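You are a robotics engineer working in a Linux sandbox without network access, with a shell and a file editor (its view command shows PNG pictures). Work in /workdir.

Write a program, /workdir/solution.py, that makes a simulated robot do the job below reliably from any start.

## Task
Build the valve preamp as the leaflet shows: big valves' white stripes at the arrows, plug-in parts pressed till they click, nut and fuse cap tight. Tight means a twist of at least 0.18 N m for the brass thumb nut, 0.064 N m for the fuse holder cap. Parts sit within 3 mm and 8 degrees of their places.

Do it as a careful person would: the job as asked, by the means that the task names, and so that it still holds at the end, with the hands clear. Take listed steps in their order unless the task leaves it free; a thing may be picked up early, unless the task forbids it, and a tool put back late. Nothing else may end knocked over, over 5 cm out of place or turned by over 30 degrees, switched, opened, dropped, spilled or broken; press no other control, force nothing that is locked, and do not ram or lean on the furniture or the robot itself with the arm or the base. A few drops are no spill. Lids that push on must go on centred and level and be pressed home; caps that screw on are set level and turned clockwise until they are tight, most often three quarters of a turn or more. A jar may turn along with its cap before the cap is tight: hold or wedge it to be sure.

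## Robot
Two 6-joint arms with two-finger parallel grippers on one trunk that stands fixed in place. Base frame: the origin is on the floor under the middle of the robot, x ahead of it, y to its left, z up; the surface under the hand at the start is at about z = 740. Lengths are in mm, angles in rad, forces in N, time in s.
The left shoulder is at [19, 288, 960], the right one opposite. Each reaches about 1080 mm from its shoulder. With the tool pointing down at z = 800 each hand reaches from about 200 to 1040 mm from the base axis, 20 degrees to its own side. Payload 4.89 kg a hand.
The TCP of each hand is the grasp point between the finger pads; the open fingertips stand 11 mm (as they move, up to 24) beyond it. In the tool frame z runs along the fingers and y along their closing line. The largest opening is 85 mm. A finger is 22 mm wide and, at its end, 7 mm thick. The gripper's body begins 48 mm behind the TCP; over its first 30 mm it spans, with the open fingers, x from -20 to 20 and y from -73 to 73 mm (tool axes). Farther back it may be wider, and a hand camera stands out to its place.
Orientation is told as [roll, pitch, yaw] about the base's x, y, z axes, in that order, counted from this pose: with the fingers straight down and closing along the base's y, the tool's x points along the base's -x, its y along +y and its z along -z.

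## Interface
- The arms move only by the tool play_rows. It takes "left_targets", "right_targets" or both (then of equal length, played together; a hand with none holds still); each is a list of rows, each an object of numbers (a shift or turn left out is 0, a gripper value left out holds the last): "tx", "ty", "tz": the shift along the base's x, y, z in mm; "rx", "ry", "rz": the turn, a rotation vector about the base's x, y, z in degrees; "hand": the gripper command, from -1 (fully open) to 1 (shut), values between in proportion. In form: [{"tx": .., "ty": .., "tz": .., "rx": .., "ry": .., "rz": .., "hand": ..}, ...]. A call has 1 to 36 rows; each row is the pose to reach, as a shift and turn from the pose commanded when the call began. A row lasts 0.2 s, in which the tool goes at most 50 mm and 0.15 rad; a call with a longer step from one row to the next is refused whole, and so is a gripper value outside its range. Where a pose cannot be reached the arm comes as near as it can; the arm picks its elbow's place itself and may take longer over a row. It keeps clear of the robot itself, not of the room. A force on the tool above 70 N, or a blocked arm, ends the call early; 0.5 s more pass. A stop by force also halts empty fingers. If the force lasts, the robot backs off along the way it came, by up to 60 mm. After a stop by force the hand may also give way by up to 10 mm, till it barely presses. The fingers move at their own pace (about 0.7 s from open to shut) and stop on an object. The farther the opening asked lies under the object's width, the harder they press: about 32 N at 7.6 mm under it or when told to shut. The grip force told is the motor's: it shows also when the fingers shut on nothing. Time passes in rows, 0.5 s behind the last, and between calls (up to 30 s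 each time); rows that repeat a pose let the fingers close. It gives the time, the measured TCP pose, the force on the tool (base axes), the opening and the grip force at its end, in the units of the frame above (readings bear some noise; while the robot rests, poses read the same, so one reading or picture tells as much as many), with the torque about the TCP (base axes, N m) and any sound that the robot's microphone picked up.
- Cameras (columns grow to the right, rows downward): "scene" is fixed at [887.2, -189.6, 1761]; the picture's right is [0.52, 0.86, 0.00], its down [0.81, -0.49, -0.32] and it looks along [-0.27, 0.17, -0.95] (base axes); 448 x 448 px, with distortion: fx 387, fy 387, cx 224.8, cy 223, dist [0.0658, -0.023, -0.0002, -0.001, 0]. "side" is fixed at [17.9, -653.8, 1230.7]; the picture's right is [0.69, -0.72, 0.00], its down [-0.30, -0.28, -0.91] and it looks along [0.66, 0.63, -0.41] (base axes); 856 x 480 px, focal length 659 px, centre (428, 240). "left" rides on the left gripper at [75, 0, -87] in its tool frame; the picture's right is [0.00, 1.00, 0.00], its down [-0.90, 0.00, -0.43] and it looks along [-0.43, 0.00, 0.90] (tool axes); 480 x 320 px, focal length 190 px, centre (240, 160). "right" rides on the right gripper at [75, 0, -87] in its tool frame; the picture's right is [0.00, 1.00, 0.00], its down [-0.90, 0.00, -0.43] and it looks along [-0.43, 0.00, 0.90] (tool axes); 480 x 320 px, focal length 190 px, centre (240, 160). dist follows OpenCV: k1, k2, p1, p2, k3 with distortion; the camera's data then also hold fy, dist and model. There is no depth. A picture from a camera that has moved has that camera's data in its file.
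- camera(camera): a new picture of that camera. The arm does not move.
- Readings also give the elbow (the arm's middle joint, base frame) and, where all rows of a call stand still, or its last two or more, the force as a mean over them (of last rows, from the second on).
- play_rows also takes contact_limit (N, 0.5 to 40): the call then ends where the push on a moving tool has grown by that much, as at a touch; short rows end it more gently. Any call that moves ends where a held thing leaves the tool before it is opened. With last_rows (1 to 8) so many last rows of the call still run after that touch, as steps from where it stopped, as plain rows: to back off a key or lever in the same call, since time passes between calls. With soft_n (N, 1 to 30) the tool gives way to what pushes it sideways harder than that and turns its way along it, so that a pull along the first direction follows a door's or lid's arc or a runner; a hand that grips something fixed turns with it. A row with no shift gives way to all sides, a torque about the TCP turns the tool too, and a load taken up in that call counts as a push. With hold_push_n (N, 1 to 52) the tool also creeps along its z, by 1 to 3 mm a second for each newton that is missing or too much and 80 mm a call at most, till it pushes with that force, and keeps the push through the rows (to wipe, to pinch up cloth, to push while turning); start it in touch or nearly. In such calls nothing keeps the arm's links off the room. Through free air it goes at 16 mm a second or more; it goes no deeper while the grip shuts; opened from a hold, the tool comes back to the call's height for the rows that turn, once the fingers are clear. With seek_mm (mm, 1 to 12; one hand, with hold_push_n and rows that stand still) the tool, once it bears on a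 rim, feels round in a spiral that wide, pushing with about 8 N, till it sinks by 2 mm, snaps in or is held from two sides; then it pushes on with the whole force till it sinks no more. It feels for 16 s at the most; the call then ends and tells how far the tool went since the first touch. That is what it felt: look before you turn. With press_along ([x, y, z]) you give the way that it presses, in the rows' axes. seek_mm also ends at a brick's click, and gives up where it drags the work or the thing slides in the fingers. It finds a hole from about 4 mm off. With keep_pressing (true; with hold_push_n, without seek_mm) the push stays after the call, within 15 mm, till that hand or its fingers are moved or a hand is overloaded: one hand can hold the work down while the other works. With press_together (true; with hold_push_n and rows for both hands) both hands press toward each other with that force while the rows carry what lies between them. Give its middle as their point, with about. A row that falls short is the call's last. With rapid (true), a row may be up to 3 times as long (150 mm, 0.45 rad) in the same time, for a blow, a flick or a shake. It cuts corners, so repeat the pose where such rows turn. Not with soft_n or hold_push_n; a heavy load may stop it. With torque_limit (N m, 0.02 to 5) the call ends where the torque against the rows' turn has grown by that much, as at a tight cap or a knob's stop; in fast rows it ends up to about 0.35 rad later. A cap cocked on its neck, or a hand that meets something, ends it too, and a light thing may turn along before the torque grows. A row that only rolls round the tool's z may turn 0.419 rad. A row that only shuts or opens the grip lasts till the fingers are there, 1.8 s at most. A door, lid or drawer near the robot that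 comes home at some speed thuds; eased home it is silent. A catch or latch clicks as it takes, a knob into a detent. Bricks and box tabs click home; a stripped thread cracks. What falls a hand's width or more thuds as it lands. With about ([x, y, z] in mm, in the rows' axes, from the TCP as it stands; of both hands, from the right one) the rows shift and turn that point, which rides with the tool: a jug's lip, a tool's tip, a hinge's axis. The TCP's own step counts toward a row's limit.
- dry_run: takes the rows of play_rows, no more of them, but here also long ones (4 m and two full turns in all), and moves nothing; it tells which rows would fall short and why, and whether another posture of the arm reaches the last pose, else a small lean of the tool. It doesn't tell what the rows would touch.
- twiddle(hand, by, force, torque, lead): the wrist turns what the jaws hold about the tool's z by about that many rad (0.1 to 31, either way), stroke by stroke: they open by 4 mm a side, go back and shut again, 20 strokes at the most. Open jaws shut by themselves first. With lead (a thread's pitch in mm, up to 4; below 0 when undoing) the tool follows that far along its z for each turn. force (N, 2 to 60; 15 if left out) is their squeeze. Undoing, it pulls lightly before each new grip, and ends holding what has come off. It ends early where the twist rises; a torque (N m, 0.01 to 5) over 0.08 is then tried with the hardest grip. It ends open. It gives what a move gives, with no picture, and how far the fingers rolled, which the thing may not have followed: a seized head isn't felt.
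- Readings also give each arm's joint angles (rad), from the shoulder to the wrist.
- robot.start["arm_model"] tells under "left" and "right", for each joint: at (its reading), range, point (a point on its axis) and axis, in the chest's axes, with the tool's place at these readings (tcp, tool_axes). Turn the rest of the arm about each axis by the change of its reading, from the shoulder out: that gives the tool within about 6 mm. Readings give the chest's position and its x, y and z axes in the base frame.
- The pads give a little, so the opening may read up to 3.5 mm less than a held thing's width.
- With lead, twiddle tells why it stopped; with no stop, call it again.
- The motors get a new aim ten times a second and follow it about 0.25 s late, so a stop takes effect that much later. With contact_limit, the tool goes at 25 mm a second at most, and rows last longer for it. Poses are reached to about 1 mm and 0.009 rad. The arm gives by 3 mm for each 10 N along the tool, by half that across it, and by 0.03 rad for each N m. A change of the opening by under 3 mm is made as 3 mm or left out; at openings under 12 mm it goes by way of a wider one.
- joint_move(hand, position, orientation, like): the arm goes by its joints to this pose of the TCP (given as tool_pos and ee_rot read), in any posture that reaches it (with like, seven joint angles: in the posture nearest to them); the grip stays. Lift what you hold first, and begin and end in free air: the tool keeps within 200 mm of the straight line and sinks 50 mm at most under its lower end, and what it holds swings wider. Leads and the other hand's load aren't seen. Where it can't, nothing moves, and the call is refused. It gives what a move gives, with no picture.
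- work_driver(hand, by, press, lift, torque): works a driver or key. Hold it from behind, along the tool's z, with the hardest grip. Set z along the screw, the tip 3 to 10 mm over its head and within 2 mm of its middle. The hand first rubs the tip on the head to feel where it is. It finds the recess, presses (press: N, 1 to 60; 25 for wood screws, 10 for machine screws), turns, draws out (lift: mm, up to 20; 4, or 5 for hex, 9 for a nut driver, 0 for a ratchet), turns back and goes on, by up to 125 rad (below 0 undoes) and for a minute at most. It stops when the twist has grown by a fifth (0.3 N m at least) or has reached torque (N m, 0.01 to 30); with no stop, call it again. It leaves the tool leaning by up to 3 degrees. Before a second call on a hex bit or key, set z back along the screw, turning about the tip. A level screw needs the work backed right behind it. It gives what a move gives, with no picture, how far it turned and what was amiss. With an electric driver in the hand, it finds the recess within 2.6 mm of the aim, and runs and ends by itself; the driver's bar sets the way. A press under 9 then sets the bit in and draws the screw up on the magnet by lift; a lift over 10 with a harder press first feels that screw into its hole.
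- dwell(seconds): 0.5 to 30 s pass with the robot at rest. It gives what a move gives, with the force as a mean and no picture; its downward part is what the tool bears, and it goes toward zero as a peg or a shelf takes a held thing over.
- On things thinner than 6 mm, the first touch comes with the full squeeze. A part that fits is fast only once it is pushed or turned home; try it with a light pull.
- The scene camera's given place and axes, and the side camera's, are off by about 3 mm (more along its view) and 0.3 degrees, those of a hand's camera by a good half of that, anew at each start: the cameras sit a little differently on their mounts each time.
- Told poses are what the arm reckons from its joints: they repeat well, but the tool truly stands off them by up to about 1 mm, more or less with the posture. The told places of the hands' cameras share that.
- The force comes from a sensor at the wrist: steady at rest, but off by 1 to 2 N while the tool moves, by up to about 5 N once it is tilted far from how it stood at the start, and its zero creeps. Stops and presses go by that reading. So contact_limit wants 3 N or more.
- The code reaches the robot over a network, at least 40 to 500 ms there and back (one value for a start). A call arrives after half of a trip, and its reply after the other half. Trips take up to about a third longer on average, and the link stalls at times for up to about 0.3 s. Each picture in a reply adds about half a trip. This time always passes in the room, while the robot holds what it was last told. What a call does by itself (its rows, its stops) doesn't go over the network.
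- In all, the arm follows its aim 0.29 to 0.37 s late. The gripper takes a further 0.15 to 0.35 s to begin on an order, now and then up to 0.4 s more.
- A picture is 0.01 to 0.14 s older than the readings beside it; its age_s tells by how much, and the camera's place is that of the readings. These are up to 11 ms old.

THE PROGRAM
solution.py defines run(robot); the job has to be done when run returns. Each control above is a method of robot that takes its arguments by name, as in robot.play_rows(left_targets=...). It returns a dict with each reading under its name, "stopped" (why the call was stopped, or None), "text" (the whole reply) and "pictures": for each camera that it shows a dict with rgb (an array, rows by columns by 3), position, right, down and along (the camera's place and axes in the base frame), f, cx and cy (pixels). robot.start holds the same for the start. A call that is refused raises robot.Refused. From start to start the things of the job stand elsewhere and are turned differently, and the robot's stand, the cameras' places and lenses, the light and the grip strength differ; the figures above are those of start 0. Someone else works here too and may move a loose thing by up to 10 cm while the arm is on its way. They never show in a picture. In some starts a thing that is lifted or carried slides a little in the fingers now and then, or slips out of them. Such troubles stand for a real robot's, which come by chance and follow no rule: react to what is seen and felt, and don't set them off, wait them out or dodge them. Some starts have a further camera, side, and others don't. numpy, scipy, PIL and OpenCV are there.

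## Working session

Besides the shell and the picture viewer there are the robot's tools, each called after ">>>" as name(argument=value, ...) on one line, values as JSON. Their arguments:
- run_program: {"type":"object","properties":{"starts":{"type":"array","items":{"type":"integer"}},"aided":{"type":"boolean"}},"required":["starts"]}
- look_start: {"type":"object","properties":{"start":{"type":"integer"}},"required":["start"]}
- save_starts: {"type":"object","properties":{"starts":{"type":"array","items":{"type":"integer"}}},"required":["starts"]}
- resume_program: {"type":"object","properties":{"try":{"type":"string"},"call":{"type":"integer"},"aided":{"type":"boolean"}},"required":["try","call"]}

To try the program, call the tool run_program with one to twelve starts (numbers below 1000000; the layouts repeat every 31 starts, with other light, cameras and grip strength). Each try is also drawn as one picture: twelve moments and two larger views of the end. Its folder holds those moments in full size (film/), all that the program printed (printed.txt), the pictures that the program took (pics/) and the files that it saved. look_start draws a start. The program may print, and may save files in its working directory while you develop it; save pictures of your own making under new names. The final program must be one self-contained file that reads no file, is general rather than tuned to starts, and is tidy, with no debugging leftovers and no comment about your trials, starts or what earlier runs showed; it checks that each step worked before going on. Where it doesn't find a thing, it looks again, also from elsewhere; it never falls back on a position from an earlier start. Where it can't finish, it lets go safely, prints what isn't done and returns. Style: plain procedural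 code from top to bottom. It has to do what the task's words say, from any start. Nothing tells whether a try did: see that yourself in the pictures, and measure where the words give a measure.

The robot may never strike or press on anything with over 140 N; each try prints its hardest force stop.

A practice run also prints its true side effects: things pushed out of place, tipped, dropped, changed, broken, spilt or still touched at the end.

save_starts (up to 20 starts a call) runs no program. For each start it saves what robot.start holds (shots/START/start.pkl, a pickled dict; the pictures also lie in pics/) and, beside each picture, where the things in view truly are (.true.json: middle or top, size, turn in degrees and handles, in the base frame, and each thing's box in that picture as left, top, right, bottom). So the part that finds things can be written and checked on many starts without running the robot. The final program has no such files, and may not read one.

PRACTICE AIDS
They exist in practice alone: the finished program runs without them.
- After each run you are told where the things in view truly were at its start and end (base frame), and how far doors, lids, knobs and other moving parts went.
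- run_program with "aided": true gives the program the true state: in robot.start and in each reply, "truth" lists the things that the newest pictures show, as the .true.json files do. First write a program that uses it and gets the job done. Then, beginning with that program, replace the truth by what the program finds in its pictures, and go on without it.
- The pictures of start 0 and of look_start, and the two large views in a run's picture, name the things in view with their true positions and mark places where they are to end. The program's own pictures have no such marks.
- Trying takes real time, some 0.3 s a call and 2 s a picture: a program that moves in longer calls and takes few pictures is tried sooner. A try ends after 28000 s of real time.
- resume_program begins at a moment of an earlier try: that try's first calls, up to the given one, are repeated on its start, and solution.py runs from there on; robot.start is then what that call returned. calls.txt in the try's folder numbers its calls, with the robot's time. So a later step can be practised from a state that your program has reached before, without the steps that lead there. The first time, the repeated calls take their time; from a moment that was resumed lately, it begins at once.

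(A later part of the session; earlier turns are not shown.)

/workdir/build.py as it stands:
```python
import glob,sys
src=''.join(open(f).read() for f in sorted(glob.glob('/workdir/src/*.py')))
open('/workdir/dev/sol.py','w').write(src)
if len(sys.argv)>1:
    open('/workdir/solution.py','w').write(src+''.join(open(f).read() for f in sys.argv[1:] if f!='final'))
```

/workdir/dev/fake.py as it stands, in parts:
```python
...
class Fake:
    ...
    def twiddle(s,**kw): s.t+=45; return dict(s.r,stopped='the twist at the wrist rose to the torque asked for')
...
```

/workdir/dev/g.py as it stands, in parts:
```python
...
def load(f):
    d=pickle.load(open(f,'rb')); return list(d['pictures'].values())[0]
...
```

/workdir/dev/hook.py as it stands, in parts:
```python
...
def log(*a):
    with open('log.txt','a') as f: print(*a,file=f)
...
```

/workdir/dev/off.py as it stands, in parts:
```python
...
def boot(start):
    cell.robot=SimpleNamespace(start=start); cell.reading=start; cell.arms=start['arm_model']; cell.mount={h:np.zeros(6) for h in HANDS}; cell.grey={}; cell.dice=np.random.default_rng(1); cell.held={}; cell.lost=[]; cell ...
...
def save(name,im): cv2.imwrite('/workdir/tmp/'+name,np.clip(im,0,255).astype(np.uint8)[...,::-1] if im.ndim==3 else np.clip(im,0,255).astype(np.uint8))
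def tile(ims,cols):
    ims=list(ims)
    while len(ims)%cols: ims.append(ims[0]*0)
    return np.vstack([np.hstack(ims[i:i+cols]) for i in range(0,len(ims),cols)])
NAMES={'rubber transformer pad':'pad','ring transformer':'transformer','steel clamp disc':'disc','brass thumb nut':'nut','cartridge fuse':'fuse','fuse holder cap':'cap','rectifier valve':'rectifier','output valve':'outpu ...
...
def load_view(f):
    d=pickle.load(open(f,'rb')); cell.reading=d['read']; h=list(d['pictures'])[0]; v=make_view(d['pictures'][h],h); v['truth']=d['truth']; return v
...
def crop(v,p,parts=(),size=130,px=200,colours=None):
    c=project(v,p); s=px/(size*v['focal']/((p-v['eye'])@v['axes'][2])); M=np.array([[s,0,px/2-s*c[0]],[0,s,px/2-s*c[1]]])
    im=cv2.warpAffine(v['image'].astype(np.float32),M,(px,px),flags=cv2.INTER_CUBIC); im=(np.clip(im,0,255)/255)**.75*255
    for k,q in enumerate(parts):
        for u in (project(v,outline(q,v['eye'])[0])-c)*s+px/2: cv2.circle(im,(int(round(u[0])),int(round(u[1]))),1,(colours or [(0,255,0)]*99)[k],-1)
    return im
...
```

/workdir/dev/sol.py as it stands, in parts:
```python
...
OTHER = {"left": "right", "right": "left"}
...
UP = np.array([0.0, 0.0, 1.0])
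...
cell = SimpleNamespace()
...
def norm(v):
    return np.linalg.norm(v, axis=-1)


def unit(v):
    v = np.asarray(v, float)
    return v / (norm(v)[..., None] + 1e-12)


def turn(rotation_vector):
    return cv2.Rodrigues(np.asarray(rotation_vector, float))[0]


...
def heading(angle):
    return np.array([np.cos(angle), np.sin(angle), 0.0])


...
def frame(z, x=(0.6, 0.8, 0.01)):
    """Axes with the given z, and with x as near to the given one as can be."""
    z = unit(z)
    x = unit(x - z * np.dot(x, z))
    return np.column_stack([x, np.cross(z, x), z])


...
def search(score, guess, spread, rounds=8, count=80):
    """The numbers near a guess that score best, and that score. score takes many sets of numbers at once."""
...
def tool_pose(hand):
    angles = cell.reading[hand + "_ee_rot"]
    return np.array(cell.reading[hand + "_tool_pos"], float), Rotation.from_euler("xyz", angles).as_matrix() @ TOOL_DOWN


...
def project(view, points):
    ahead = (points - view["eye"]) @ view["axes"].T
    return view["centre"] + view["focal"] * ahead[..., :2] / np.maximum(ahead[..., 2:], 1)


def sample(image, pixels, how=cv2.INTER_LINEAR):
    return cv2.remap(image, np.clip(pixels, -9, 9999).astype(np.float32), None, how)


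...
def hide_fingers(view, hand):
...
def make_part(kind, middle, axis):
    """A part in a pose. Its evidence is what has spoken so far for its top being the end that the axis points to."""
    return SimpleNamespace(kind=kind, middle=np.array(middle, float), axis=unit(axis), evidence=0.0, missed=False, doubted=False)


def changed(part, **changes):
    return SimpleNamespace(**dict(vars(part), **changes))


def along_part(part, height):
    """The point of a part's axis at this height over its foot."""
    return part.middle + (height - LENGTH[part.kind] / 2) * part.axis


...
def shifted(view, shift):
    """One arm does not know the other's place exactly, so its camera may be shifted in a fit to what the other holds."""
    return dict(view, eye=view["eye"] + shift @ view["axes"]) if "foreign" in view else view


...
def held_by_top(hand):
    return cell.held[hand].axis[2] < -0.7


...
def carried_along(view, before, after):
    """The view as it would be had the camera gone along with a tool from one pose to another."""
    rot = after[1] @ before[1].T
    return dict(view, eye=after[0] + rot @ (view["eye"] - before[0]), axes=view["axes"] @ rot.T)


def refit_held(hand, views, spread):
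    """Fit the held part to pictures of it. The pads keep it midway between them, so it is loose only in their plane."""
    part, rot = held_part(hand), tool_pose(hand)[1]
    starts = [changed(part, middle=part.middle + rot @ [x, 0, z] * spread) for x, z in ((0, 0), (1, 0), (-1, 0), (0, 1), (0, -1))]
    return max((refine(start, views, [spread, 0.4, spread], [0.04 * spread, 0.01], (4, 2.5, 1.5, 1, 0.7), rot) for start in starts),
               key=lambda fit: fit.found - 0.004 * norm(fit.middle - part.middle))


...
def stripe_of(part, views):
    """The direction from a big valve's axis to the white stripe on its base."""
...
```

```bash
cd /workdir/dev; cat > st1.py <<'E'
# collect in-hand stripe cases
from off import *
import re
cases=[]
for d in sorted(glob.glob('/workdir/runs/01[2-9]_*')):
    L=open(d+'/log.txt').read().split('\n'); cams=[]
    for i,l in enumerate(L):
        m=re.match(r'(\d+) camera (\w+) (\S+)',l)
        if m and 'show' in m.group(3): cams.append(int(m.group(1)))
        if l.startswith('# show'):
            mine=cams; cams=[]
            if 'estyaw' not in l: continue
            nxt=next((x for x in L[i+1:] if x.startswith(('# bring_to_site','# show','#### '))),'')
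            if not nxt.startswith('# bring') or ' yaw ' not in nxt: continue
            err=(float(re.search(r'estyaw (\S+)',nxt).group(1))-float(re.search(r' yaw (\S+)',nxt).group(1))+180)%360-180
            w=l.split(); hand,kind=w[2],w[3]
            a,b=[np.array(x.split(),float) for x in re.findall(r'\[([^]]*)\]',l)[:2]]
            boot(pickle.load(open(d+'/start.pkl','rb'))); shots=[]
            for n in mine:
                D=pickle.load(open(d+'/v%04d.pkl'%n,'rb')); cell.mount=D['mount']; v=load_view(d+'/v%04d.pkl'%n); hide_fingers(v,hand); shots.append((dict(v,foreign=True),tool_pose(hand)))
            cell.chassis=pickle.load(open(d+'/bench.pkl','rb'))['chassis']
            cell.held={hand:make_part(kind,a,b)}
            views=[carried_along(v,p,tool_pose(hand)) for v,p in shots]
            fit=refit_held(hand,views,3)
            views=[dict(shifted(v,fit.slack),free=np.ones_like(v['free'])) for v in views]
            s,c=stripe_of(fit,views)
            true=turn(-fit.axis*np.radians(err))@s
            for v in views: v.pop('edges'); v['image']=v['image'].astype(np.float16); v.pop('free')
            cases.append(dict(d=d[-11:],n=mine[0],fit=fit,views=views,true=true,err=err)); print(d[-11:],kind,mine[0],len(mine),'%.1f %.2f'%(err,c),end=' | ')
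pickle.dump(cases,open('/workdir/tmp/stripes.pkl','wb'))
E
python3 st1.py; cat > st2.py <<'E'
from off import *
C=pickle.load(open('/workdir/tmp/stripes.pkl','rb'))
rows=[]
for c in sorted(C,key=lambda c:-abs(c['err']))[:8]:
    p=c['fit']; ax=frame(p.axis,c['true']); out=np.array([heading(a) for a in np.radians(np.arange(-180,180))])@ax.T
    pts=np.array([along_part(p,h)+15.4*out for h in np.linspace(34,9,30)])
    for v in c['views']:
        im=sample(v['image'].astype(np.float32),project(v,pts)); f=(unit(v['eye']-pts[15])*out).sum(1)>0.1
        im=im*f[None,:,None]; im[:3,180]=(255,0,0); rows.append(im)
    rows.append(np.full((4,360,3),200.)); print(c['d'],c['n'],round(c['err'],1),p.kind)
im=np.vstack(rows); h=len(im)//2
save('a.png',cv2.resize(np.hstack([im[:h],im[h:]]),None,fx=1.6,fy=1.6))
E
python3 st2.py
```

```text
Traceback (most recent call last):
  File "/workdir/dev/st1.py", line 21, in <module>
    cell.chassis=pickle.load(open(d+'/bench.pkl','rb'))['chassis']
                             ~~~~^^^^^^^^^^^^^^^^^^^^^
FileNotFoundError: [Errno 2] No such file or directory: '/workdir/runs/012_start62/bench.pkl'
Traceback (most recent call last):
  File "/workdir/dev/st2.py", line 2, in <module>
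    C=pickle.load(open('/workdir/tmp/stripes.pkl','rb'))
                  ~~~~^^^^^^^^^^^^^^^^^^^^^^^^^^^^^^^^^
FileNotFoundError: [Errno 2] No such file or directory: '/workdir/tmp/stripes.pkl'
```

```bash
cd /workdir/dev; sed -i "s|cell.chassis=pickle.load(open(d+'/bench.pkl','rb'))\['chassis'\]|cell.chassis=pickle.load(open(sorted(glob.glob(d+'/cell*.pkl'))[0],'rb'))['chassis']|" st1.py; python3 st1.py && python3 st2.py
```

```text
012_start62 rectifier 346 4 0.8 0.87 | 012_start62 output 407 4 0.9 0.66 | 012_start62 output 484 4 1.1 0.82 | 012_start63 rectifier 362 4 0.9 0.75 | 012_start63 output 421 4 0.7 0.76 | 012_start63 output 481 4 -0.1 0.93 | 012_start64 rectifier 350 4 -0.4 0.53 | 012_start64 output 426 4 2.8 0.92 | 012_start64 output 502 4 4.3 0.99 | 012_start68 rectifier 337 4 3.1 0.52 | 012_start68 output 398 4 0.0 0.76 | 012_start68 output 461 4 1.9 0.42 | 14_start100 rectifier 336 4 2.7 0.87 | 14_start100 output 397 4 0.6 0.52 | 14_start100 output 442 4 3.0 0.52 | 14_start101 rectifier 355 4 1.0 0.87 | 14_start101 output 417 4 1.2 0.87 | 14_start101 output 483 4 8.5 0.93 | 14_start104 rectifier 323 4 0.6 0.36 | 14_start104 output 367 4 3.2 0.65 | 14_start104 output 417 4 2.7 0.73 | 14_start111 rectifier 325 4 0.4 0.57 | 14_start111 output 387 4 -0.3 0.47 | 14_start111 output 477 4 -1.5 0.49 | 14_start112 rectifier 304 4 -0.7 0.47 | 14_start112 output 365 4 1.1 0.78 | 14_start112 output 450 4 -0.4 0.74 | 14_start116 rectifier 322 4 -0.4 0.89 | 14_start116 output 385 4 -1.1 0.63 | 14_start116 output 428 4 0.5 0.73 | 14_start117 rectifier 328 4 1.9 0.37 | 14_start117 output 374 4 1.0 0.77 | 14_start117 output 436 4 0.0 0.53 | 014_start93 rectifier 360 4 0.2 0.58 | 014_start93 output 422 4 -1.7 0.42 | 014_start93 output 482 4 0.5 0.37 | 014_start96 rectifier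 460 4 1.4 0.96 | 014_start96 output 503 4 3.2 0.63 | 014_start96 output 566 4 0.2 0.63 | 014_start98 rectifier 353 4 0.3 0.29 | 014_start98 output 415 4 -0.3 0.69 | 014_start98 output 462 4 131.6 0.31 | 014_start98 output 491 4 4.4 0.71 | 014_start98 462 131.6 output
14_start101 483 8.5 output
014_start98 491 4.4 output
012_start64 502 4.3 output
14_start104 367 3.2 output
014_start96 503 3.2 output
012_start68 337 3.1 rectifier
14_start100 442 3.0 output
```

View /workdir/tmp/a.png

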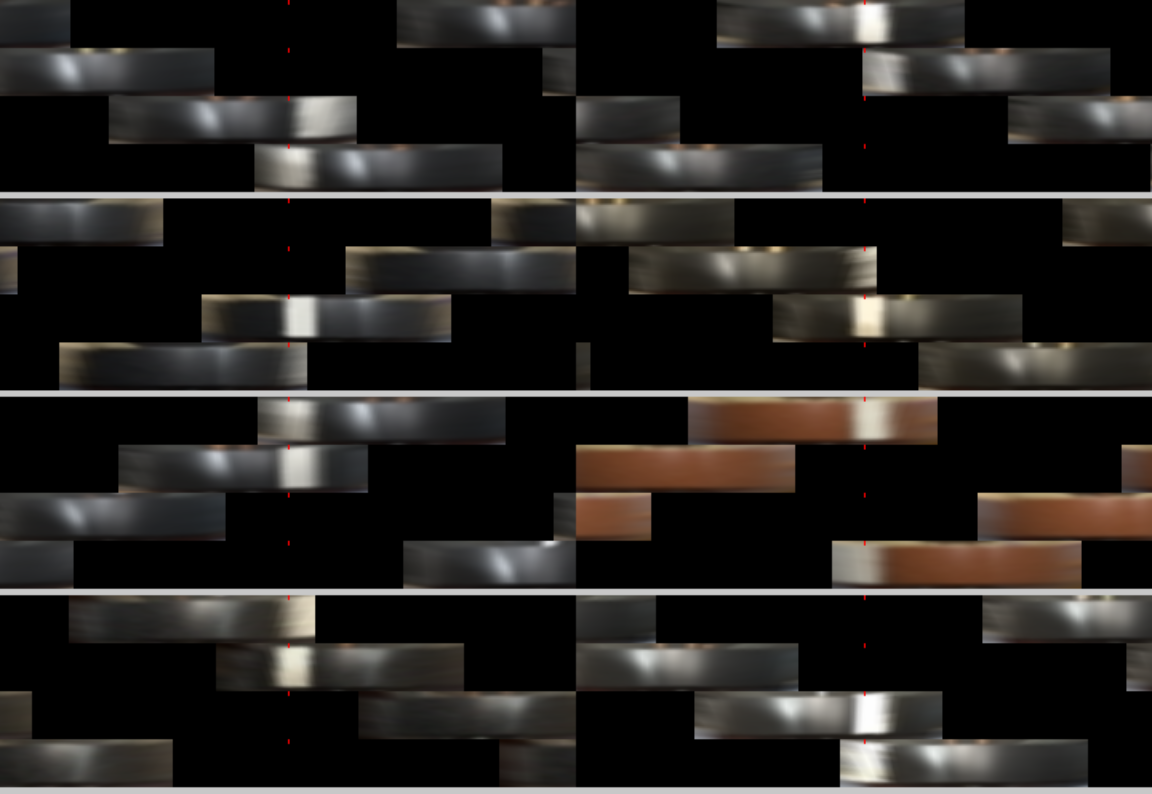

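```bash
cd /workdir/dev
cat > st3.py <<'E'
from off import *
C=pickle.load(open('/workdir/tmp/stripes.pkl','rb'))
def prep(v):
    image=v['image'].astype(np.float32)
    level = cv2.GaussianBlur(image.mean(2), (0, 0), 6) + 25
    dx, dy = cv2.Scharr(image, cv2.CV_32F, 1, 0) / 32, cv2.Scharr(image, cv2.CV_32F, 0, 1) / 32
    xx, xy, yy = ((a * b).mean(2) / level ** 2 for a, b in ((dx, dx), (dx, dy), (dy, dy)))
    w=dict(v,image=image,edges=np.dstack([xx - yy, 2 * xy, xx + yy]),free=np.ones(level.shape,np.float32)); w.pop('foreign'); return w
cell.chassis=np.array([500,0,-1000,0.])
for c in C: c['views']=[prep(v) for v in c['views']]
ims=[]
for c in sorted(C,key=lambda c:-abs(c['err']))[1:7]:
    p=c['fit']; v=max(c['views'],key=lambda v:unit(v['eye']-p.middle)@c['true'])
    print(p.slack,p.found, norm(v['eye']-along_part(p,20)))
    ims.append(crop(v,p.middle,[p],130,400))
save('a.png',tile(ims,3))
E
python3 st3.py
```

```text
[-0.42  1.8  -3.  ] 0.6235080234689059 150.92370627181876
[-0.22  1.39 -2.27] 0.47042564218822447 155.00687576301374
[-0.23  1.23 -1.8 ] 0.5446192889824556 150.52173584484646
[-0.45  0.11 -0.21] 0.4164447190960917 147.1117178743187
[-0.08  1.04 -2.2 ] 0.5273524860030032 151.65637222514627
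[ 0.43  1.29 -2.68] 0.5107125884700031 151.2287932260389
```

View /workdir/tmp/a.png

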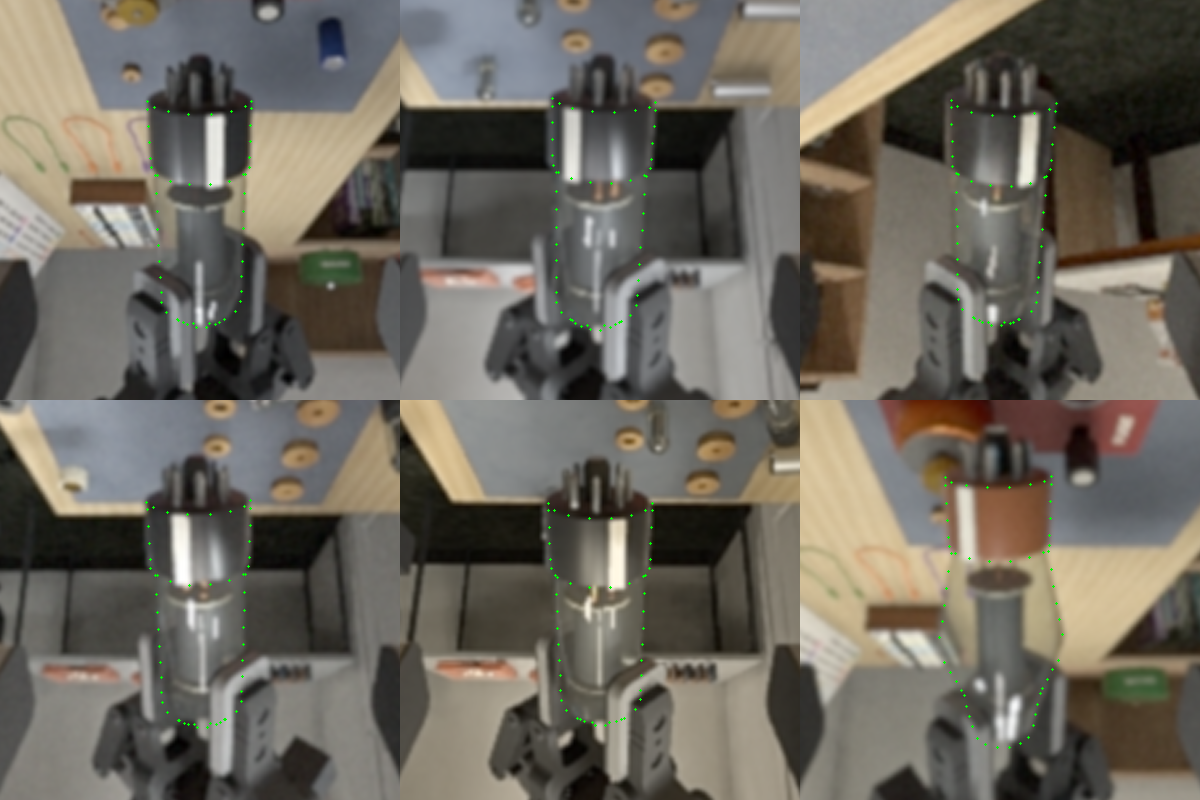

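```bash
cd /workdir/dev; cat > st4.py <<'E'
from off import *
C=pickle.load(open('/workdir/tmp/stripes.pkl','rb'))
for c in sorted(C,key=lambda c:-abs(c['err']))[1:14]:
    d='/workdir/runs/0'+c['d'][-11:].lstrip('0'); p=c['fit']; out=[]
    fs=[f for f in sorted(glob.glob(d+'/v*.pkl')) if c['n']<=int(f[-8:-4])][:5]
    D=pickle.load(open(fs[3],'rb')); hand=OTHER[list(D['pictures'])[0]]; cell.reading=D['read']; R=tool_pose(hand)[1]; ax=p.axis@R; ref=c['true']@R
    for f in fs:
        D=pickle.load(open(f,'rb')); cell.reading=D['read']; P,R=tool_pose(hand); a=R@ax
        t=min((t for t in D['truth'] if NAMES.get(t['name'])==p.kind),key=lambda t:norm(t['centre']-P),default=None)
        if t is None: continue
        x=unit(np.cross(np.cross(UP,heading(np.radians(t['yaw']))),a)); s=np.cross(x,a)@R
        out.append('%.1f'%np.degrees(np.arctan2(np.cross(ref,s)@ax,ref@s)))
    print(c['d'],c['n'],'err %.1f'%c['err'],'true stripe per picture',out)
E
python3 st4.py
```

```text
14_start101 483 err 8.5 true stripe per picture ['9.2', '8.2', '8.7', '7.9', '-0.5']
014_start98 491 err 4.4 true stripe per picture ['1.1', '1.1', '0.2', '-0.2', '0.2']
012_start64 502 err 4.3 true stripe per picture ['-0.6', '-0.6', '0.4', '0.6', '-0.1']
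14_start104 367 err 3.2 true stripe per picture ['2.0', '1.6', '0.8', '1.3', '1.3']
014_start96 503 err 3.2 true stripe per picture ['0.2', '0.2', '0.2', '0.3', '-0.1']
012_start68 337 err 3.1 true stripe per picture ['0.2', '-0.6', '0.4', '-0.6', '0.1']
14_start100 442 err 3.0 true stripe per picture ['-0.1', '-0.7', '-0.9', '-0.0', '-0.2']
012_start64 426 err 2.8 true stripe per picture ['0.2', '-0.8', '0.2', '-0.0', '0.3']
14_start100 336 err 2.7 true stripe per picture ['0.6', '0.2', '0.5', '-0.0', '0.6']
14_start104 417 err 2.7 true stripe per picture ['0.8', '1.0', '1.6', '1.3', '1.2']
012_start68 461 err 1.9 true stripe per picture ['0.3', '-0.1', '0.1', '-0.3', '0.0']
14_start117 328 err 1.9 true stripe per picture ['0.0', '-0.1', '-0.0', '0.2', '-0.2']
014_start93 422 err -1.7 true stripe per picture ['0.1', '0.1', '-0.3', '0.5', '0.1']
```

```bash
cd /workdir; sed -n '/^#### install output out2/,/^#### install capac/p' runs/014_start98/log.txt | grep '^# \(low\|push\|bring\)' | sed 's/est \[[^]]*\]//; s/err \[[^]]*\]//; s/intool \[[^]]*\] \[[^]]*\]//; s/  */ /g' | cut -c1-150; echo; cat runs/014_*/log.txt | grep '^# lower.*\(output\|rectifier\)' | sed 's/.*\(output\|rectifier\).*foot \([^ ]*\).*true \[[^,]*,[^,]*, \([^]]*\)\] tilt \([0-9]*\).*/\1 \2 \3 \4/' | cut -c1-4,7- | tr '\n' ';'; echo; for s in 111:634 96:300 93:704 104:507; do echo "== $s"; grep -n '' runs/014_start${s%:*}/log.txt | awk -F: -v n=${s#*:} '{ l=$0; sub(/^[0-9]*:/,"",l); if (l ~ /^[0-9]+ /) {split(l,a," "); c=a[1]+0}; if (c>=n-22 && c<=n+22 && l ~ /^#/) print c,l }' | sed 's/est \[[^]]*\]//; s/  */ /g' | grep -v 'loose\|refit\|chassis' | cut -c1-190 | head -16; done
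```

```text
# bring_to_site right output foot 21.2 tilt 0.5 true [515.0, -168.0, 861.0] tilt 1 yaw 138.0 errtool [-0. -0.2 -2.2] estyaw -90.4 chassis -90.4
# lower False right output foot 13.7 tilt 0.2 true [515.0, -168.0, 854.0] tilt 0 yaw 137.0 errtool [ 0.4 -0.7 -1.7] estyaw -90.4 chassis -90.4
# push False right output foot 3.2 tilt 1.2 true [515.0, -164.0, 844.0] tilt 4 yaw 133.0 errtool [ 1.2 0.6 -1.2] estyaw -91.5 chassis -90.4
# lower False right output foot 3.7 tilt 1.4 true [515.0, -164.0, 845.0] tilt 4 yaw 133.0 errtool [ 1.5 0.6 -0.7] estyaw -91.5 chassis -90.4
# push False right output foot 2.5 tilt 1.4 true [515.0, -164.0, 844.0] tilt 4 yaw 133.0 errtool [ 1.8 0.8 -0.5] estyaw -91.5 chassis -90.4
# push False right output foot 2.5 tilt 1.5 true [516.0, -164.0, 844.0] tilt 4 yaw 133.0 errtool [ 1.6 0.5 -0.5] estyaw -91.5 chassis -90.4
# push False right output foot 2.4 tilt 1.7 true [516.0, -164.0, 844.0] tilt 4 yaw 133.0 errtool [ 1.8 0.5 -0.4] estyaw -91.5 chassis -90.4
# bring_to_site right output foot 21.9 tilt 0.2 true [515.0, -167.0, 862.0] tilt 1 yaw -95.0 errtool [ 0.3 0. -1.9] estyaw -90.6 chassis -90.4
# lower False right output foot 4.4 tilt 0.3 true [514.0, -167.0, 844.0] tilt 0 yaw -95.0 errtool [-0.3 0.2 -2.4] estyaw -90.6 chassis -90.4
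# push True right output foot 3.2 tilt 0.2 true [514.0, -167.0, 843.0] tilt 0 yaw -94.0 errtool [-0.6 -0. -2.2] estyaw -90.6 chassis -90.4

rectier 3.3 851.0 0;outp 3.2 844.0 0;outp 3.2 844.0 1;rectier 6.4 851.0 0;rectier 8.2 850.0 0;outp 4.5 844.0 0;outp 5.2 844.0 1;rectier 4.2 851.0 1;outp 2.5 844.0 0;outp 3.4 844.0 1;rectier 3.7 851.0 0;outp 3.4 844.0 0;outp 4.7 844.0 0;rectier 4.8 851.0 1;outp 5.0 844.0 1;outp 4.5 844.0 0;rectier 4.8 851.0 1;outp 3.9 844.0 0;outp 4.5 844.0 0;rectier 4.4 851.0 0;outp 4.0 844.0 1;outp 5.0 844.0 0;rectier 3.7 851.0 1;outp 3.8 844.0 0;outp 4.1 844.0 0;rectier 3.8 851.0 1;outp 4.7 844.0 0;outp 4.2 844.0 0;rectier 5.3 851.0 1;outp 2.9 844.0 0;outp 13.7 854.0 0;outp 3.7 845.0 4;outp 4.4 844.0 0;
== 111:634
620 # show right small intool [ 0.2 0.2 22.5] [ -0.3 -0.1 -57.3] foot 128.3 tilt 45.0 true [492.0, 59.0, 941.0] tilt 44 yaw -119.0 err [ 0. -4.5 4.1] errtool [-0.2 0.2 -6.1]
624 # bring_to_site right small intool [ 0.2 0.2 22.5] [ -0.3 -0.1 -57.3] foot 18.8 tilt 0.4 true [582.0, 30.0, 837.0] tilt 1 yaw 69.0 err [-0.3 0.1 6.8] errtool [ 0.1 0.3 -6.8]
626 # lower False right small intool [ 0.2 0.2 22.5] [ -0.3 -0.1 -57.3] foot 9.7 tilt 0.3 true [581.0, 30.0, 828.0] tilt 1 yaw 68.0 err [0.6 0.3 6.7] errtool [-0.6 -0.2 -6.7]
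627 # push False right small intool [ 0.2 0.2 22.5] [ -0.3 -0.1 -57.3] foot 9.7 tilt 1.2 true [580.0, 31.0, 829.0] tilt 2 yaw 67.0 err [0.1 0. 5.7] errtool [-0.1 -0.2 -5.7]
628 # lower False right small intool [ 0.2 0.2 22.5] [ -0.3 -0.1 -57.3] foot 9.6 tilt 1.2 true [580.0, 31.0, 828.0] tilt 2 yaw 67.0 err [0.2 0. 6.6] errtool [-0.2 -0.2 -6.6]
629 # push False right small intool [ 0.2 0.2 22.5] [ -0.3 -0.1 -57.3] foot 8.3 tilt 0.7 true [583.0, 32.0, 828.0] tilt 6 yaw 61.0 err [0.6 0.3 5.3] errtool [-0.7 -0.2 -5.3]
630 # lower False right small intool [ 0.2 0.2 22.5] [ -0.3 -0.1 -57.3] foot 8.7 tilt 0.8 true [583.0, 32.0, 829.0] tilt 5 yaw 61.0 err [0.2 0.3 4.7] errtool [-0.4 0.1 -4.7]
631 # push False right small intool [ 0.2 0.2 22.5] [ -0.3 -0.1 -57.3] foot 7.7 tilt 0.8 true [583.0, 32.0, 828.0] tilt 6 yaw 61.0 err [0.4 0.4 4.7] errtool [-0.7 -0. -4.7]
632 # push False right small intool [ 0.2 0.2 22.5] [ -0.3 -0.1 -57.3] foot 7.6 tilt 0.8 true [583.0, 32.0, 828.0] tilt 6 yaw 61.0 err [0.4 0.5 4.6] errtool [-0.7 0. -4.6]
633 # push False right small intool [ 0.2 0.2 22.5] [ -0.3 -0.1 -57.3] foot 7.4 tilt 1.1 true [583.0, 32.0, 828.0] tilt 5 yaw 61.0 err [0.6 0.5 4.4] errtool [-0.8 -0.1 -4.4]
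634 #! TROUBLE in install the small did not go home
635 #### install small input1 call 635 t 1174.1
647 # show right small intool [ 1.6 0.2 17.8] [ -2.8 -0.2 -57.2] foot 128.9 tilt 46.8 true [493.0, 62.0, 938.0] tilt 49 yaw -131.0 err [ 0.1 -6.2 7.1] errtool [ 0.4 -0.3 -9.4]
651 # bring_to_site right small intool [ 1.6 0.2 17.8] [ -2.8 -0.2 -57.2] foot 18.9 tilt 0.2 true [583.0, 30.0, 834.0] tilt 3 yaw 61.0 err [-0.6 -0.2 9.9] errtool [ 0.1 0.3 -9.9]
654 # lower False right small intool [ 1.6 0.2 17.8] [ -2.8 -0.2 -57.2] foot 12.8 tilt 0.4 true [582.0, 31.0, 829.0] tilt 3 yaw 61.0 err [-0.1 -0.5 8.8] errtool [-0.1 -0.2 -8.8]
655 # push False right small intool [ 1.6 0.2 17.8] [ -2.8 -0.2 -57.2] foot 12.6 tilt 1.4 true [579.0, 29.0, 829.0] tilt 5 yaw 61.0 err [-0.9 -0.9 8.6] errtool [ 0.6 -0.1 -8.7]
== 96:300
280 # close_on left cap intool [12.2 -0. 19.2] [ 56.1 -0. -11.6] foot -46.1 tilt 90.3 true [299.0, 61.0, 751.0] tilt 89 yaw -92.0 err [-0.8 -0.6 -0.2] errtool [ 0.9 -0.6 0. ]
281 # take left cap intool [12.2 -0. 19.2] [ 56.1 -0. -11.6] foot 12.0 tilt 90.4 true [299.0, 61.0, 809.0] tilt 89 yaw -92.0 err [-0.4 -0.7 -0.1] errtool [ 0.4 -0.7 0. ]
293 # way round 0.35 -> 1.12 flipped False
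293 # show left cap intool [11.2 -0. 19. ] [ 55.7 -0.1 -13.5] foot 151.9 tilt 49.5 true [477.0, 35.0, 957.0] tilt 50 yaw -55.0 err [ 0.9 -1.3 -0.3] errtool [ 1.2 -0.1 1.1]
300 #! TROUBLE in close_on the cap was not gripped
303 #### install cap fuse call 303 t 420.6
315 # way round 1.12 -> 1.89 flipped False
315 # show left cap intool [11.3 0. 19.4] [ 55.7 -0.3 -13.6] foot 151.8 tilt 108.9 true [478.0, 46.0, 945.0] tilt 110 yaw -107.0 err [ 0.3 -1.3 -0.1] errtool [-0.4 0.8 1. ]
322 #! TROUBLE in close_on the cap was not gripped
== 93:704
685 # grip knob left room 4.5 gap 7 lean 8 score 1.85 ev 0.38 tilt 86.0
689 # close_on left knob intool [12.7 -0. 16.3] [ 56.1 0. -11.9] foot -43.2 tilt 86.0
690 # take left knob intool [12.7 -0. 16.3] [ 56.1 0. -11.9] foot 16.6 tilt 86.0
702 # way round 0.38 -> 1.02 flipped False
702 # show left knob intool [12.9 0.2 16.7] [ 56.3 -0.1 -10.9] foot 159.2 tilt 51.1
707 # close_on left knob intool [12.9 0.2 16.7] [ 56.3 -0.1 -10.9] foot 151.4 tilt 45.1
707 # close_on right knob intool [-0.6 -0. 19.9] [ 0. -0. -57.3] foot 151.5 tilt 45.1
709 # hand_over right knob intool [-0.6 -0. 19.9] [ 0. -0. -57.3] foot 151.3 tilt 45.1
714 # bring_to_site right knob intool [-0.1 0.4 18.6] [ 1.1 0.1 -57.3] foot 24.1 tilt 0.3
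716 # lower False right knob intool [-0.1 0.4 18.6] [ 1.1 0.1 -57.3] foot 17.6 tilt 0.3
717 # push False right knob intool [-0.1 0.4 18.6] [ 1.1 0.1 -57.3] foot 7.2 tilt 1.0
718 # lower False right knob intool [-0.1 0.4 18.6] [ 1.1 0.1 -57.3] foot 7.2 tilt 1.0
719 # push True right knob intool [-0.1 0.4 18.6] [ 1.1 0.1 -57.3] foot 5.8 tilt 0.8
723 # sits True
723 # done knob gain tilt 0.0
723 #### install shield input1 call 723 t 1284.2
== 104:507
493 # grip capacitor right room -0.2 gap 3 lean 0 score 2.64 ev 0.08 tilt 89.6 true [681.0, -20.0, 752.0] tilt 90 yaw 90.0 err [-0. 0.4 -0.1]
494 # grip capacitor right room 4.0 gap 7 lean 0 score 2.64 ev 0.08 tilt 89.6 true [681.0, -20.0, 752.0] tilt 90 yaw 90.0 err [-0. 0.4 -0.1]
498 # close_on right capacitor intool [ 0.3 -0. 15.7] [57.3 0. -0.1] foot -45.2 tilt 89.6 true [681.0, -20.0, 752.0] tilt 90 yaw 90.0 err [-0. 0.8 -0.1] errtool [0.1 0.8 0.1]
499 # take right capacitor intool [ 0.3 -0. 15.7] [57.3 0. -0.1] foot 14.4 tilt 89.6 true [681.0, -20.0, 812.0] tilt 90 yaw 90.0 err [-0.4 0.6 -0.5] errtool [0.4 0.6 0.5]
507 # put_down tilt 90.2 true [530.0, 209.0, 761.0] tilt 90 yaw 90.0 err [-0.6 0.5 -0.2]
516 # grip capacitor left room 7.0 gap 7 lean 1 score 2.37 ev 0.09 tilt 88.8 true [530.0, 209.0, 761.0] tilt 90 yaw 90.0 err [-0.5 0.9 0.3]
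520 # close_on left capacitor intool [-12.2 0. 15.1] [-57.3 0. 0. ] foot -36.2 tilt 88.8 true [530.0, 210.0, 761.0] tilt 90 yaw 90.0 err [-0.5 -0.2 0.3] errtool [ 0.5 -0.2 -0.3]
521 # take left capacitor intool [-12.2 0. 15.1] [-57.3 0. 0. ] foot 23.5 tilt 88.9 true [530.0, 210.0, 821.0] tilt 90 yaw 90.0 err [-0.8 -0.2 -0.1] errtool [ 0.8 -0.2 0.1]
```

```bash
cd /workdir/dev; cat > sh1.py <<'E'
# collect show cases with truth
from off import *
import re
def cases(pat='01[2-9]_*'):
  for d in sorted(glob.glob('/workdir/runs/'+pat)):
    L=open(d+'/log.txt').read().split('\n'); cams=[]; prior={}
    for i,l in enumerate(L):
        m=re.match(r'(\d+) camera (\w+) (\S+)',l)
        if m and 'show' in m.group(3): cams.append(int(m.group(1)))
        if l.startswith('#!'): cams=[]
        if l.startswith('# show'):
            w=l.split(); hand,kind=w[2],w[3]; mine=cams[:4]; cams=[]
            boot(pickle.load(open(d+'/start.pkl','rb'))); shots=[]; tr=[]
            cell.chassis=np.array([500,0,797,0.])
            for n in mine:
                D=pickle.load(open(d+'/v%04d.pkl'%n,'rb')); cell.mount=D['mount']; v=load_view(d+'/v%04d.pkl'%n); hide_fingers(v,hand); shots.append((dict(v,foreign=True),tool_pose(hand)))
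                P,R=tool_pose(hand); t=min((t for t in D['truth'] or [] if NAMES.get(t['name'])==kind),key=lambda t:norm(t['centre']-P),default=None)
                if t and norm(t['centre']-P)<90: tr.append((t['centre']-P)@R)
            if tr and prior[hand][2]!='show':
                cell.held={hand:make_part(kind,*prior[hand][:2])}
                yield dict(d=d[-11:],n=mine[0],hand=hand,kind=kind,views=[carried_along(v,p,tool_pose(hand)) for v,p in shots],true=np.mean(tr,0),src=prior[hand][2])
        m=re.match(r'# (\w+) \w* *(left|right) \w+ intool \[([^]]*)\] \[([^]]*)\]',l)
        if m: prior[m.group(2)]=np.array(m.group(3).split(),float),np.array(m.group(4).split(),float),m.group(1)
if __name__=='__main__':
    out={}
    for c in cases():
        h=c['hand']; fit=refit_held(h,c['views'],3); P,R=tool_pose(h); e=(fit.middle-P)@R-c['true']; top=held_by_top(h)
        out.setdefault((c['kind'],c['src'] if top else 'side'),[]).append(np.r_[cell.held[h].middle-c['true'],e,fit.slack,fit.found])
    for k in sorted(out):
        a=np.array(out[k]); np.set_printoptions(precision=1); print(k,len(a),'prior',a[:,:3].mean(0),np.abs(a[:,:3]).max(0),'fit',a[:,3:6].mean(0),np.abs(a[:,3:6]).max(0),'slack',a[:,6:9].mean(0),'%.2f'%a[:,9].mean())
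E
time python3 sh1.py; cd ..; awk '/^295 /,/^302 /' runs/014_start96/log.txt | cut -c1-170 | grep -v camera
```

```text
('cap', 'hand_over') 1 prior [ 0.1  0.1 -0.7] [0.1 0.1 0.7] fit [-0.1  0.1 -0.8] [0.1 0.1 0.8] slack [ 0.5  0.2 -0.5] 0.52
('cap', 'side') 4 prior [0.7 0.1 0.6] [1.  0.2 1.4] fit [0.  0.1 0.4] [0.3 0.4 0.7] slack [-0.  -0.1 -0.1] 0.56
('capacitor', 'hand_over') 6 prior [-0.5 -0.  -0.2] [1.  0.3 0.7] fit [-0.1 -0.   0.5] [0.3 0.2 2.2] slack [-0.2 -0.1  0.5] 0.51
('capacitor', 'pick_up') 7 prior [-0.1  0.1 -0.2] [0.9 0.3 3.6] fit [ 0.1 -0.  -0.3] [0.4 0.5 1.7] slack [ 0.2  0.6 -0.9] 0.59
('capacitor', 'side') 6 prior [-0.5 -0.1 -0.5] [1.8 0.3 1.9] fit [-0.2 -0.  -0.4] [0.9 0.2 1.1] slack [-0.3 -0.1 -0.3] 0.69
('capacitor', 'take') 15 prior [ 0.1  0.1 -0.4] [1.  0.4 2. ] fit [ 0.   0.1 -1.2] [0.4 0.5 2.3] slack [-0.1  0.8 -1.7] 0.64
('fuse', 'pick_up') 4 prior [ 0.2 -0.1 -0.1] [0.5 0.2 0.5] fit [ 0.2 -0.2  0. ] [0.3 0.2 0.3] slack [-0.1  0.2 -0.2] 0.46
('fuse', 'take') 11 prior [-0.1  0.  -0.2] [1.3 0.2 1.4] fit [-0.1 -0.  -0.4] [0.6 0.2 1.2] slack [-0.2  0.3 -0.2] 0.55
('nut', 'take') 1 prior [ 0.5  0.2 -0.1] [0.5 0.2 0.1] fit [-0.1  0.2  1.2] [0.1 0.2 1.2] slack [ 0.9  0.3 -0.2] 0.50
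('output', 'hand_over') 21 prior [-0.2 -0.  -0.3] [1.3 0.4 2.5] fit [-0.1 -0.  -1.6] [0.4 0.4 3.1] slack [-0.1  0.9 -2.2] 0.65
('output', 'push') 1 prior [ 1.9  0.4 -0.6] [1.9 0.4 0.6] fit [-0.1 -0.4 -2.1] [0.1 0.4 2.1] slack [-0.2  0.9 -2.3] 0.46
('output', 'side') 21 prior [0.3 0.1 0.5] [2.7 0.6 2.4] fit [ 0.   0.1 -0.3] [1.8 0.9 1.9] slack [-0.2  0.2 -0.6] 0.40
('output', 'take') 7 prior [ 0.  -0.1  0.4] [1.2 0.7 1. ] fit [-0.1  0.  -1.3] [0.8 0.6 2.5] slack [-0.3  0.6 -1.6] 0.48
('rectifier', 'hand_over') 12 prior [-0.5 -0.2 -0.4] [1.2 0.5 4. ] fit [-0.  -0.1 -1.4] [0.4 0.4 2.6] slack [-0.1  0.9 -2. ] 0.57
('rectifier', 'side') 12 prior [-0.3  0.2  1.1] [2.4 2.9 2.9] fit [-0.7  0.1 -0.5] [4.6 2.5 2. ] slack [ 0.2  0.1 -0.2] 0.42
('rectifier', 'take') 2 prior [-0.1  0.2 -0.2] [0.9 0.6 0.3] fit [ 0.2 -0.1 -2. ] [0.4 0.3 2. ] slack [-0.2  0.8 -2.1] 0.60
('shield', 'hand_over') 4 prior [-0.   0.1 -0.1] [0.8 0.2 0.5] fit [-0.   0.   0.8] [0.2 0.2 1.7] slack [ 0.5  0.  -0. ] 0.65
('shield', 'pick_up') 8 prior [-0.5  0.   0.2] [1.3 0.2 1.6] fit [0.  0.  0.9] [0.4 0.3 2.2] slack [ 0.2 -0.5  1.1] 0.60
('shield', 'side') 4 prior [-0.3 -0.  -0. ] [1.2 0.2 0.6] fit [-0.1  0.   0.6] [0.2 0.3 1.2] slack [ 0.  -0.5  1.3] 0.80
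('shield', 'take') 16 prior [ 0.1 -0.   0.4] [1.5 0.5 0.9] fit [ 0.1 -0.1  0.6] [0.5 0.4 2.8] slack [-0.1 -0.5  0.8] 0.65
('small', 'hand_over') 5 prior [-1.3  0.   1.3] [5.3 0.1 3.5] fit [-0.9  0.   0.5] [4.3 0.2 5.3] slack [-1.  -0.5  0.6] 0.49
('small', 'lower') 1 prior [ 0.9  0.4 -9. ] [0.9 0.4 9. ] fit [  0.2   0.3 -16. ] [ 0.2  0.3 16. ] slack [ 0.5 -0.5  0.1] 0.40
('small', 'pick_up') 6 prior [-0.6 -0.2  0.4] [1.4 0.4 2.1] fit [-0.1 -0.  -0.8] [0.6 0.2 1.4] slack [ 0.1  0.1 -0.1] 0.39
('small', 'push') 1 prior [-0.9  0.2 -4.5] [0.9 0.2 4.5] fit [ 0.3  0.1 -9.5] [0.3 0.1 9.5] slack [ 0.6 -0.3  0.1] 0.35
('small', 'side') 5 prior [-0.6  0.  -0.4] [5.6 0.2 2.9] fit [-0.9 -0.  -1. ] [3.8 0.2 6.2] slack [-0.4  0.  -0.1] 0.45
('small', 'take') 18 prior [-0.4  0.  -0. ] [2.5 0.7 1.1] fit [-0.   0.1 -1.2] [0.3 0.3 6.4] slack [ 0.   0.1 -0.3] 0.44
295  g/hand_over/move  t 403.9 real 782  
      r [469.8, -53.5, 1044.0] [0.007, -0.789, 1.559] F [-0.6, -0.1, 1.4] T [-0.22, -0.09, -0.02] w 36.3 0.0
296  g/hand_over/move  t 405.2 real 783  
      r [469.4, -0.8, 991.6] [-0.005, -0.789, 1.58] F [0.0, 0.1, 1.5] T [-0.24, -0.04, 0.04] w 36.3 0.0
297  close_on/feel_towards/shift_by {'contact_limit': 6} t 407.3 real 787  
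      r [469.9, 24.4, 965.7] [-0.005, -0.789, 1.58] F [0.2, -0.7, 1.4] T [-0.2, -0.01, 0.09] w 36.3 0.0
298  g/close_on/set_grip  t 412.9 real 794  
      r [469.8, 24.0, 966.0] [-0.003, -0.789, 1.58] F [-0.5, -1.8, 2.3] T [-0.2, -0.04, 0.07] w 33.6 36.0
299  g/close_on/set_grip  t 414.4 real 796  
      r [469.8, 24.1, 966.0] [-0.003, -0.789, 1.58] F [0.4, -0.1, 1.8] T [-0.25, 0.01, 0.1] w 36.0 0.0
300  g/close_on/shift_by  t 415.6 real 797  
      r [470.4, -10.8, 1001.2] [-0.005, -0.789, 1.58] F [0.6, 0.3, 1.1] T [-0.24, 0.03, 0.11] w 36.0 0.1
#! TROUBLE in close_on the cap was not gripped
301  persist/draw_back/shift_by  t 417.3 real 800  
      r [470.1, -81.8, 1072.0] [-0.005, -0.79, 1.578] F [0.8, 0.2, 1.3] T [-0.24, 0.05, 0.13] w 36.0 0.1
302  draw_back/park/move  t 419.7 real 804  
real	0m40.753s
user	0m39.671s
sys	0m0.665s
```

```bash
cd /workdir/dev; cat > sh2.py <<'E'
from sh1 import *
keep=[]
for c in cases():
    if c['kind'] in ('small','output','rectifier','capacitor','shield','fuse'):
        h=c['hand']; c['held']=cell.held[h]; c['reading']=cell.reading
        for v in c['views']:
            for k in ('image','edges','free'): v[k]=v[k].astype(np.float16)
        pickle.dump(c,open('/workdir/tmp/show_%s_%s_%d.pkl'%(c['kind'],c['d'].split('start')[1],c['n']),'wb'))
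E
python3 sh2.py; du -sh ../tmp; cat > sh3.py <<'E'
from off import *
def load(f):
    c=pickle.load(open(f,'rb')); cell.reading=c['reading']; cell.held={c['hand']:c['held']}; cell.chassis=np.array([500,0,797,0.])
    for v in c['views']:
        for k in ('image','edges','free'): v[k]=v[k].astype(np.float32)
    return c
if __name__=='__main__':
    ims=[]
    for f in sorted(glob.glob('/workdir/tmp/show_small*')):
        c=load(f); h=c['hand']; fit=refit_held(h,c['views'],3); P,R=tool_pose(h); e=(fit.middle-P)@R-c['true']
        if norm(e)>3 or len(ims)<2:
            print(f,e,fit.found); tr=changed(fit,middle=P+R@c['true'])
            ims.append(np.vstack([crop(shifted(c['views'][1],fit.slack),fit.middle,[],80,240),crop(shifted(c['views'][1],fit.slack),fit.middle,[fit,tr],80,240,[(255,0,0),(0,255,0)])]))
    save('a.png',tile(ims[:10],5))
E
python3 sh3.py
```

```text
2.0G	../tmp
/workdir/tmp/show_small_100_560.pkl [0.19 0.13 0.  ] 0.4443007967612148
/workdir/tmp/show_small_100_597.pkl [ 0.09  0.16 -0.35] 0.49670846023666193
/workdir/tmp/show_small_111_613.pkl [ 0.05  0.2  -6.39] 0.3385296909134792
/workdir/tmp/show_small_111_640.pkl [ 0.3   0.14 -9.44] 0.34901592247868274
/workdir/tmp/show_small_111_665.pkl [  0.23   0.28 -15.99] 0.4037497983671167
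/workdir/tmp/show_small_64_617.pkl [-3.76  0.15 -6.18] 0.35343307487519166
/workdir/tmp/show_small_64_637.pkl [-4.26  0.17  5.35] 0.30970064016235344
```

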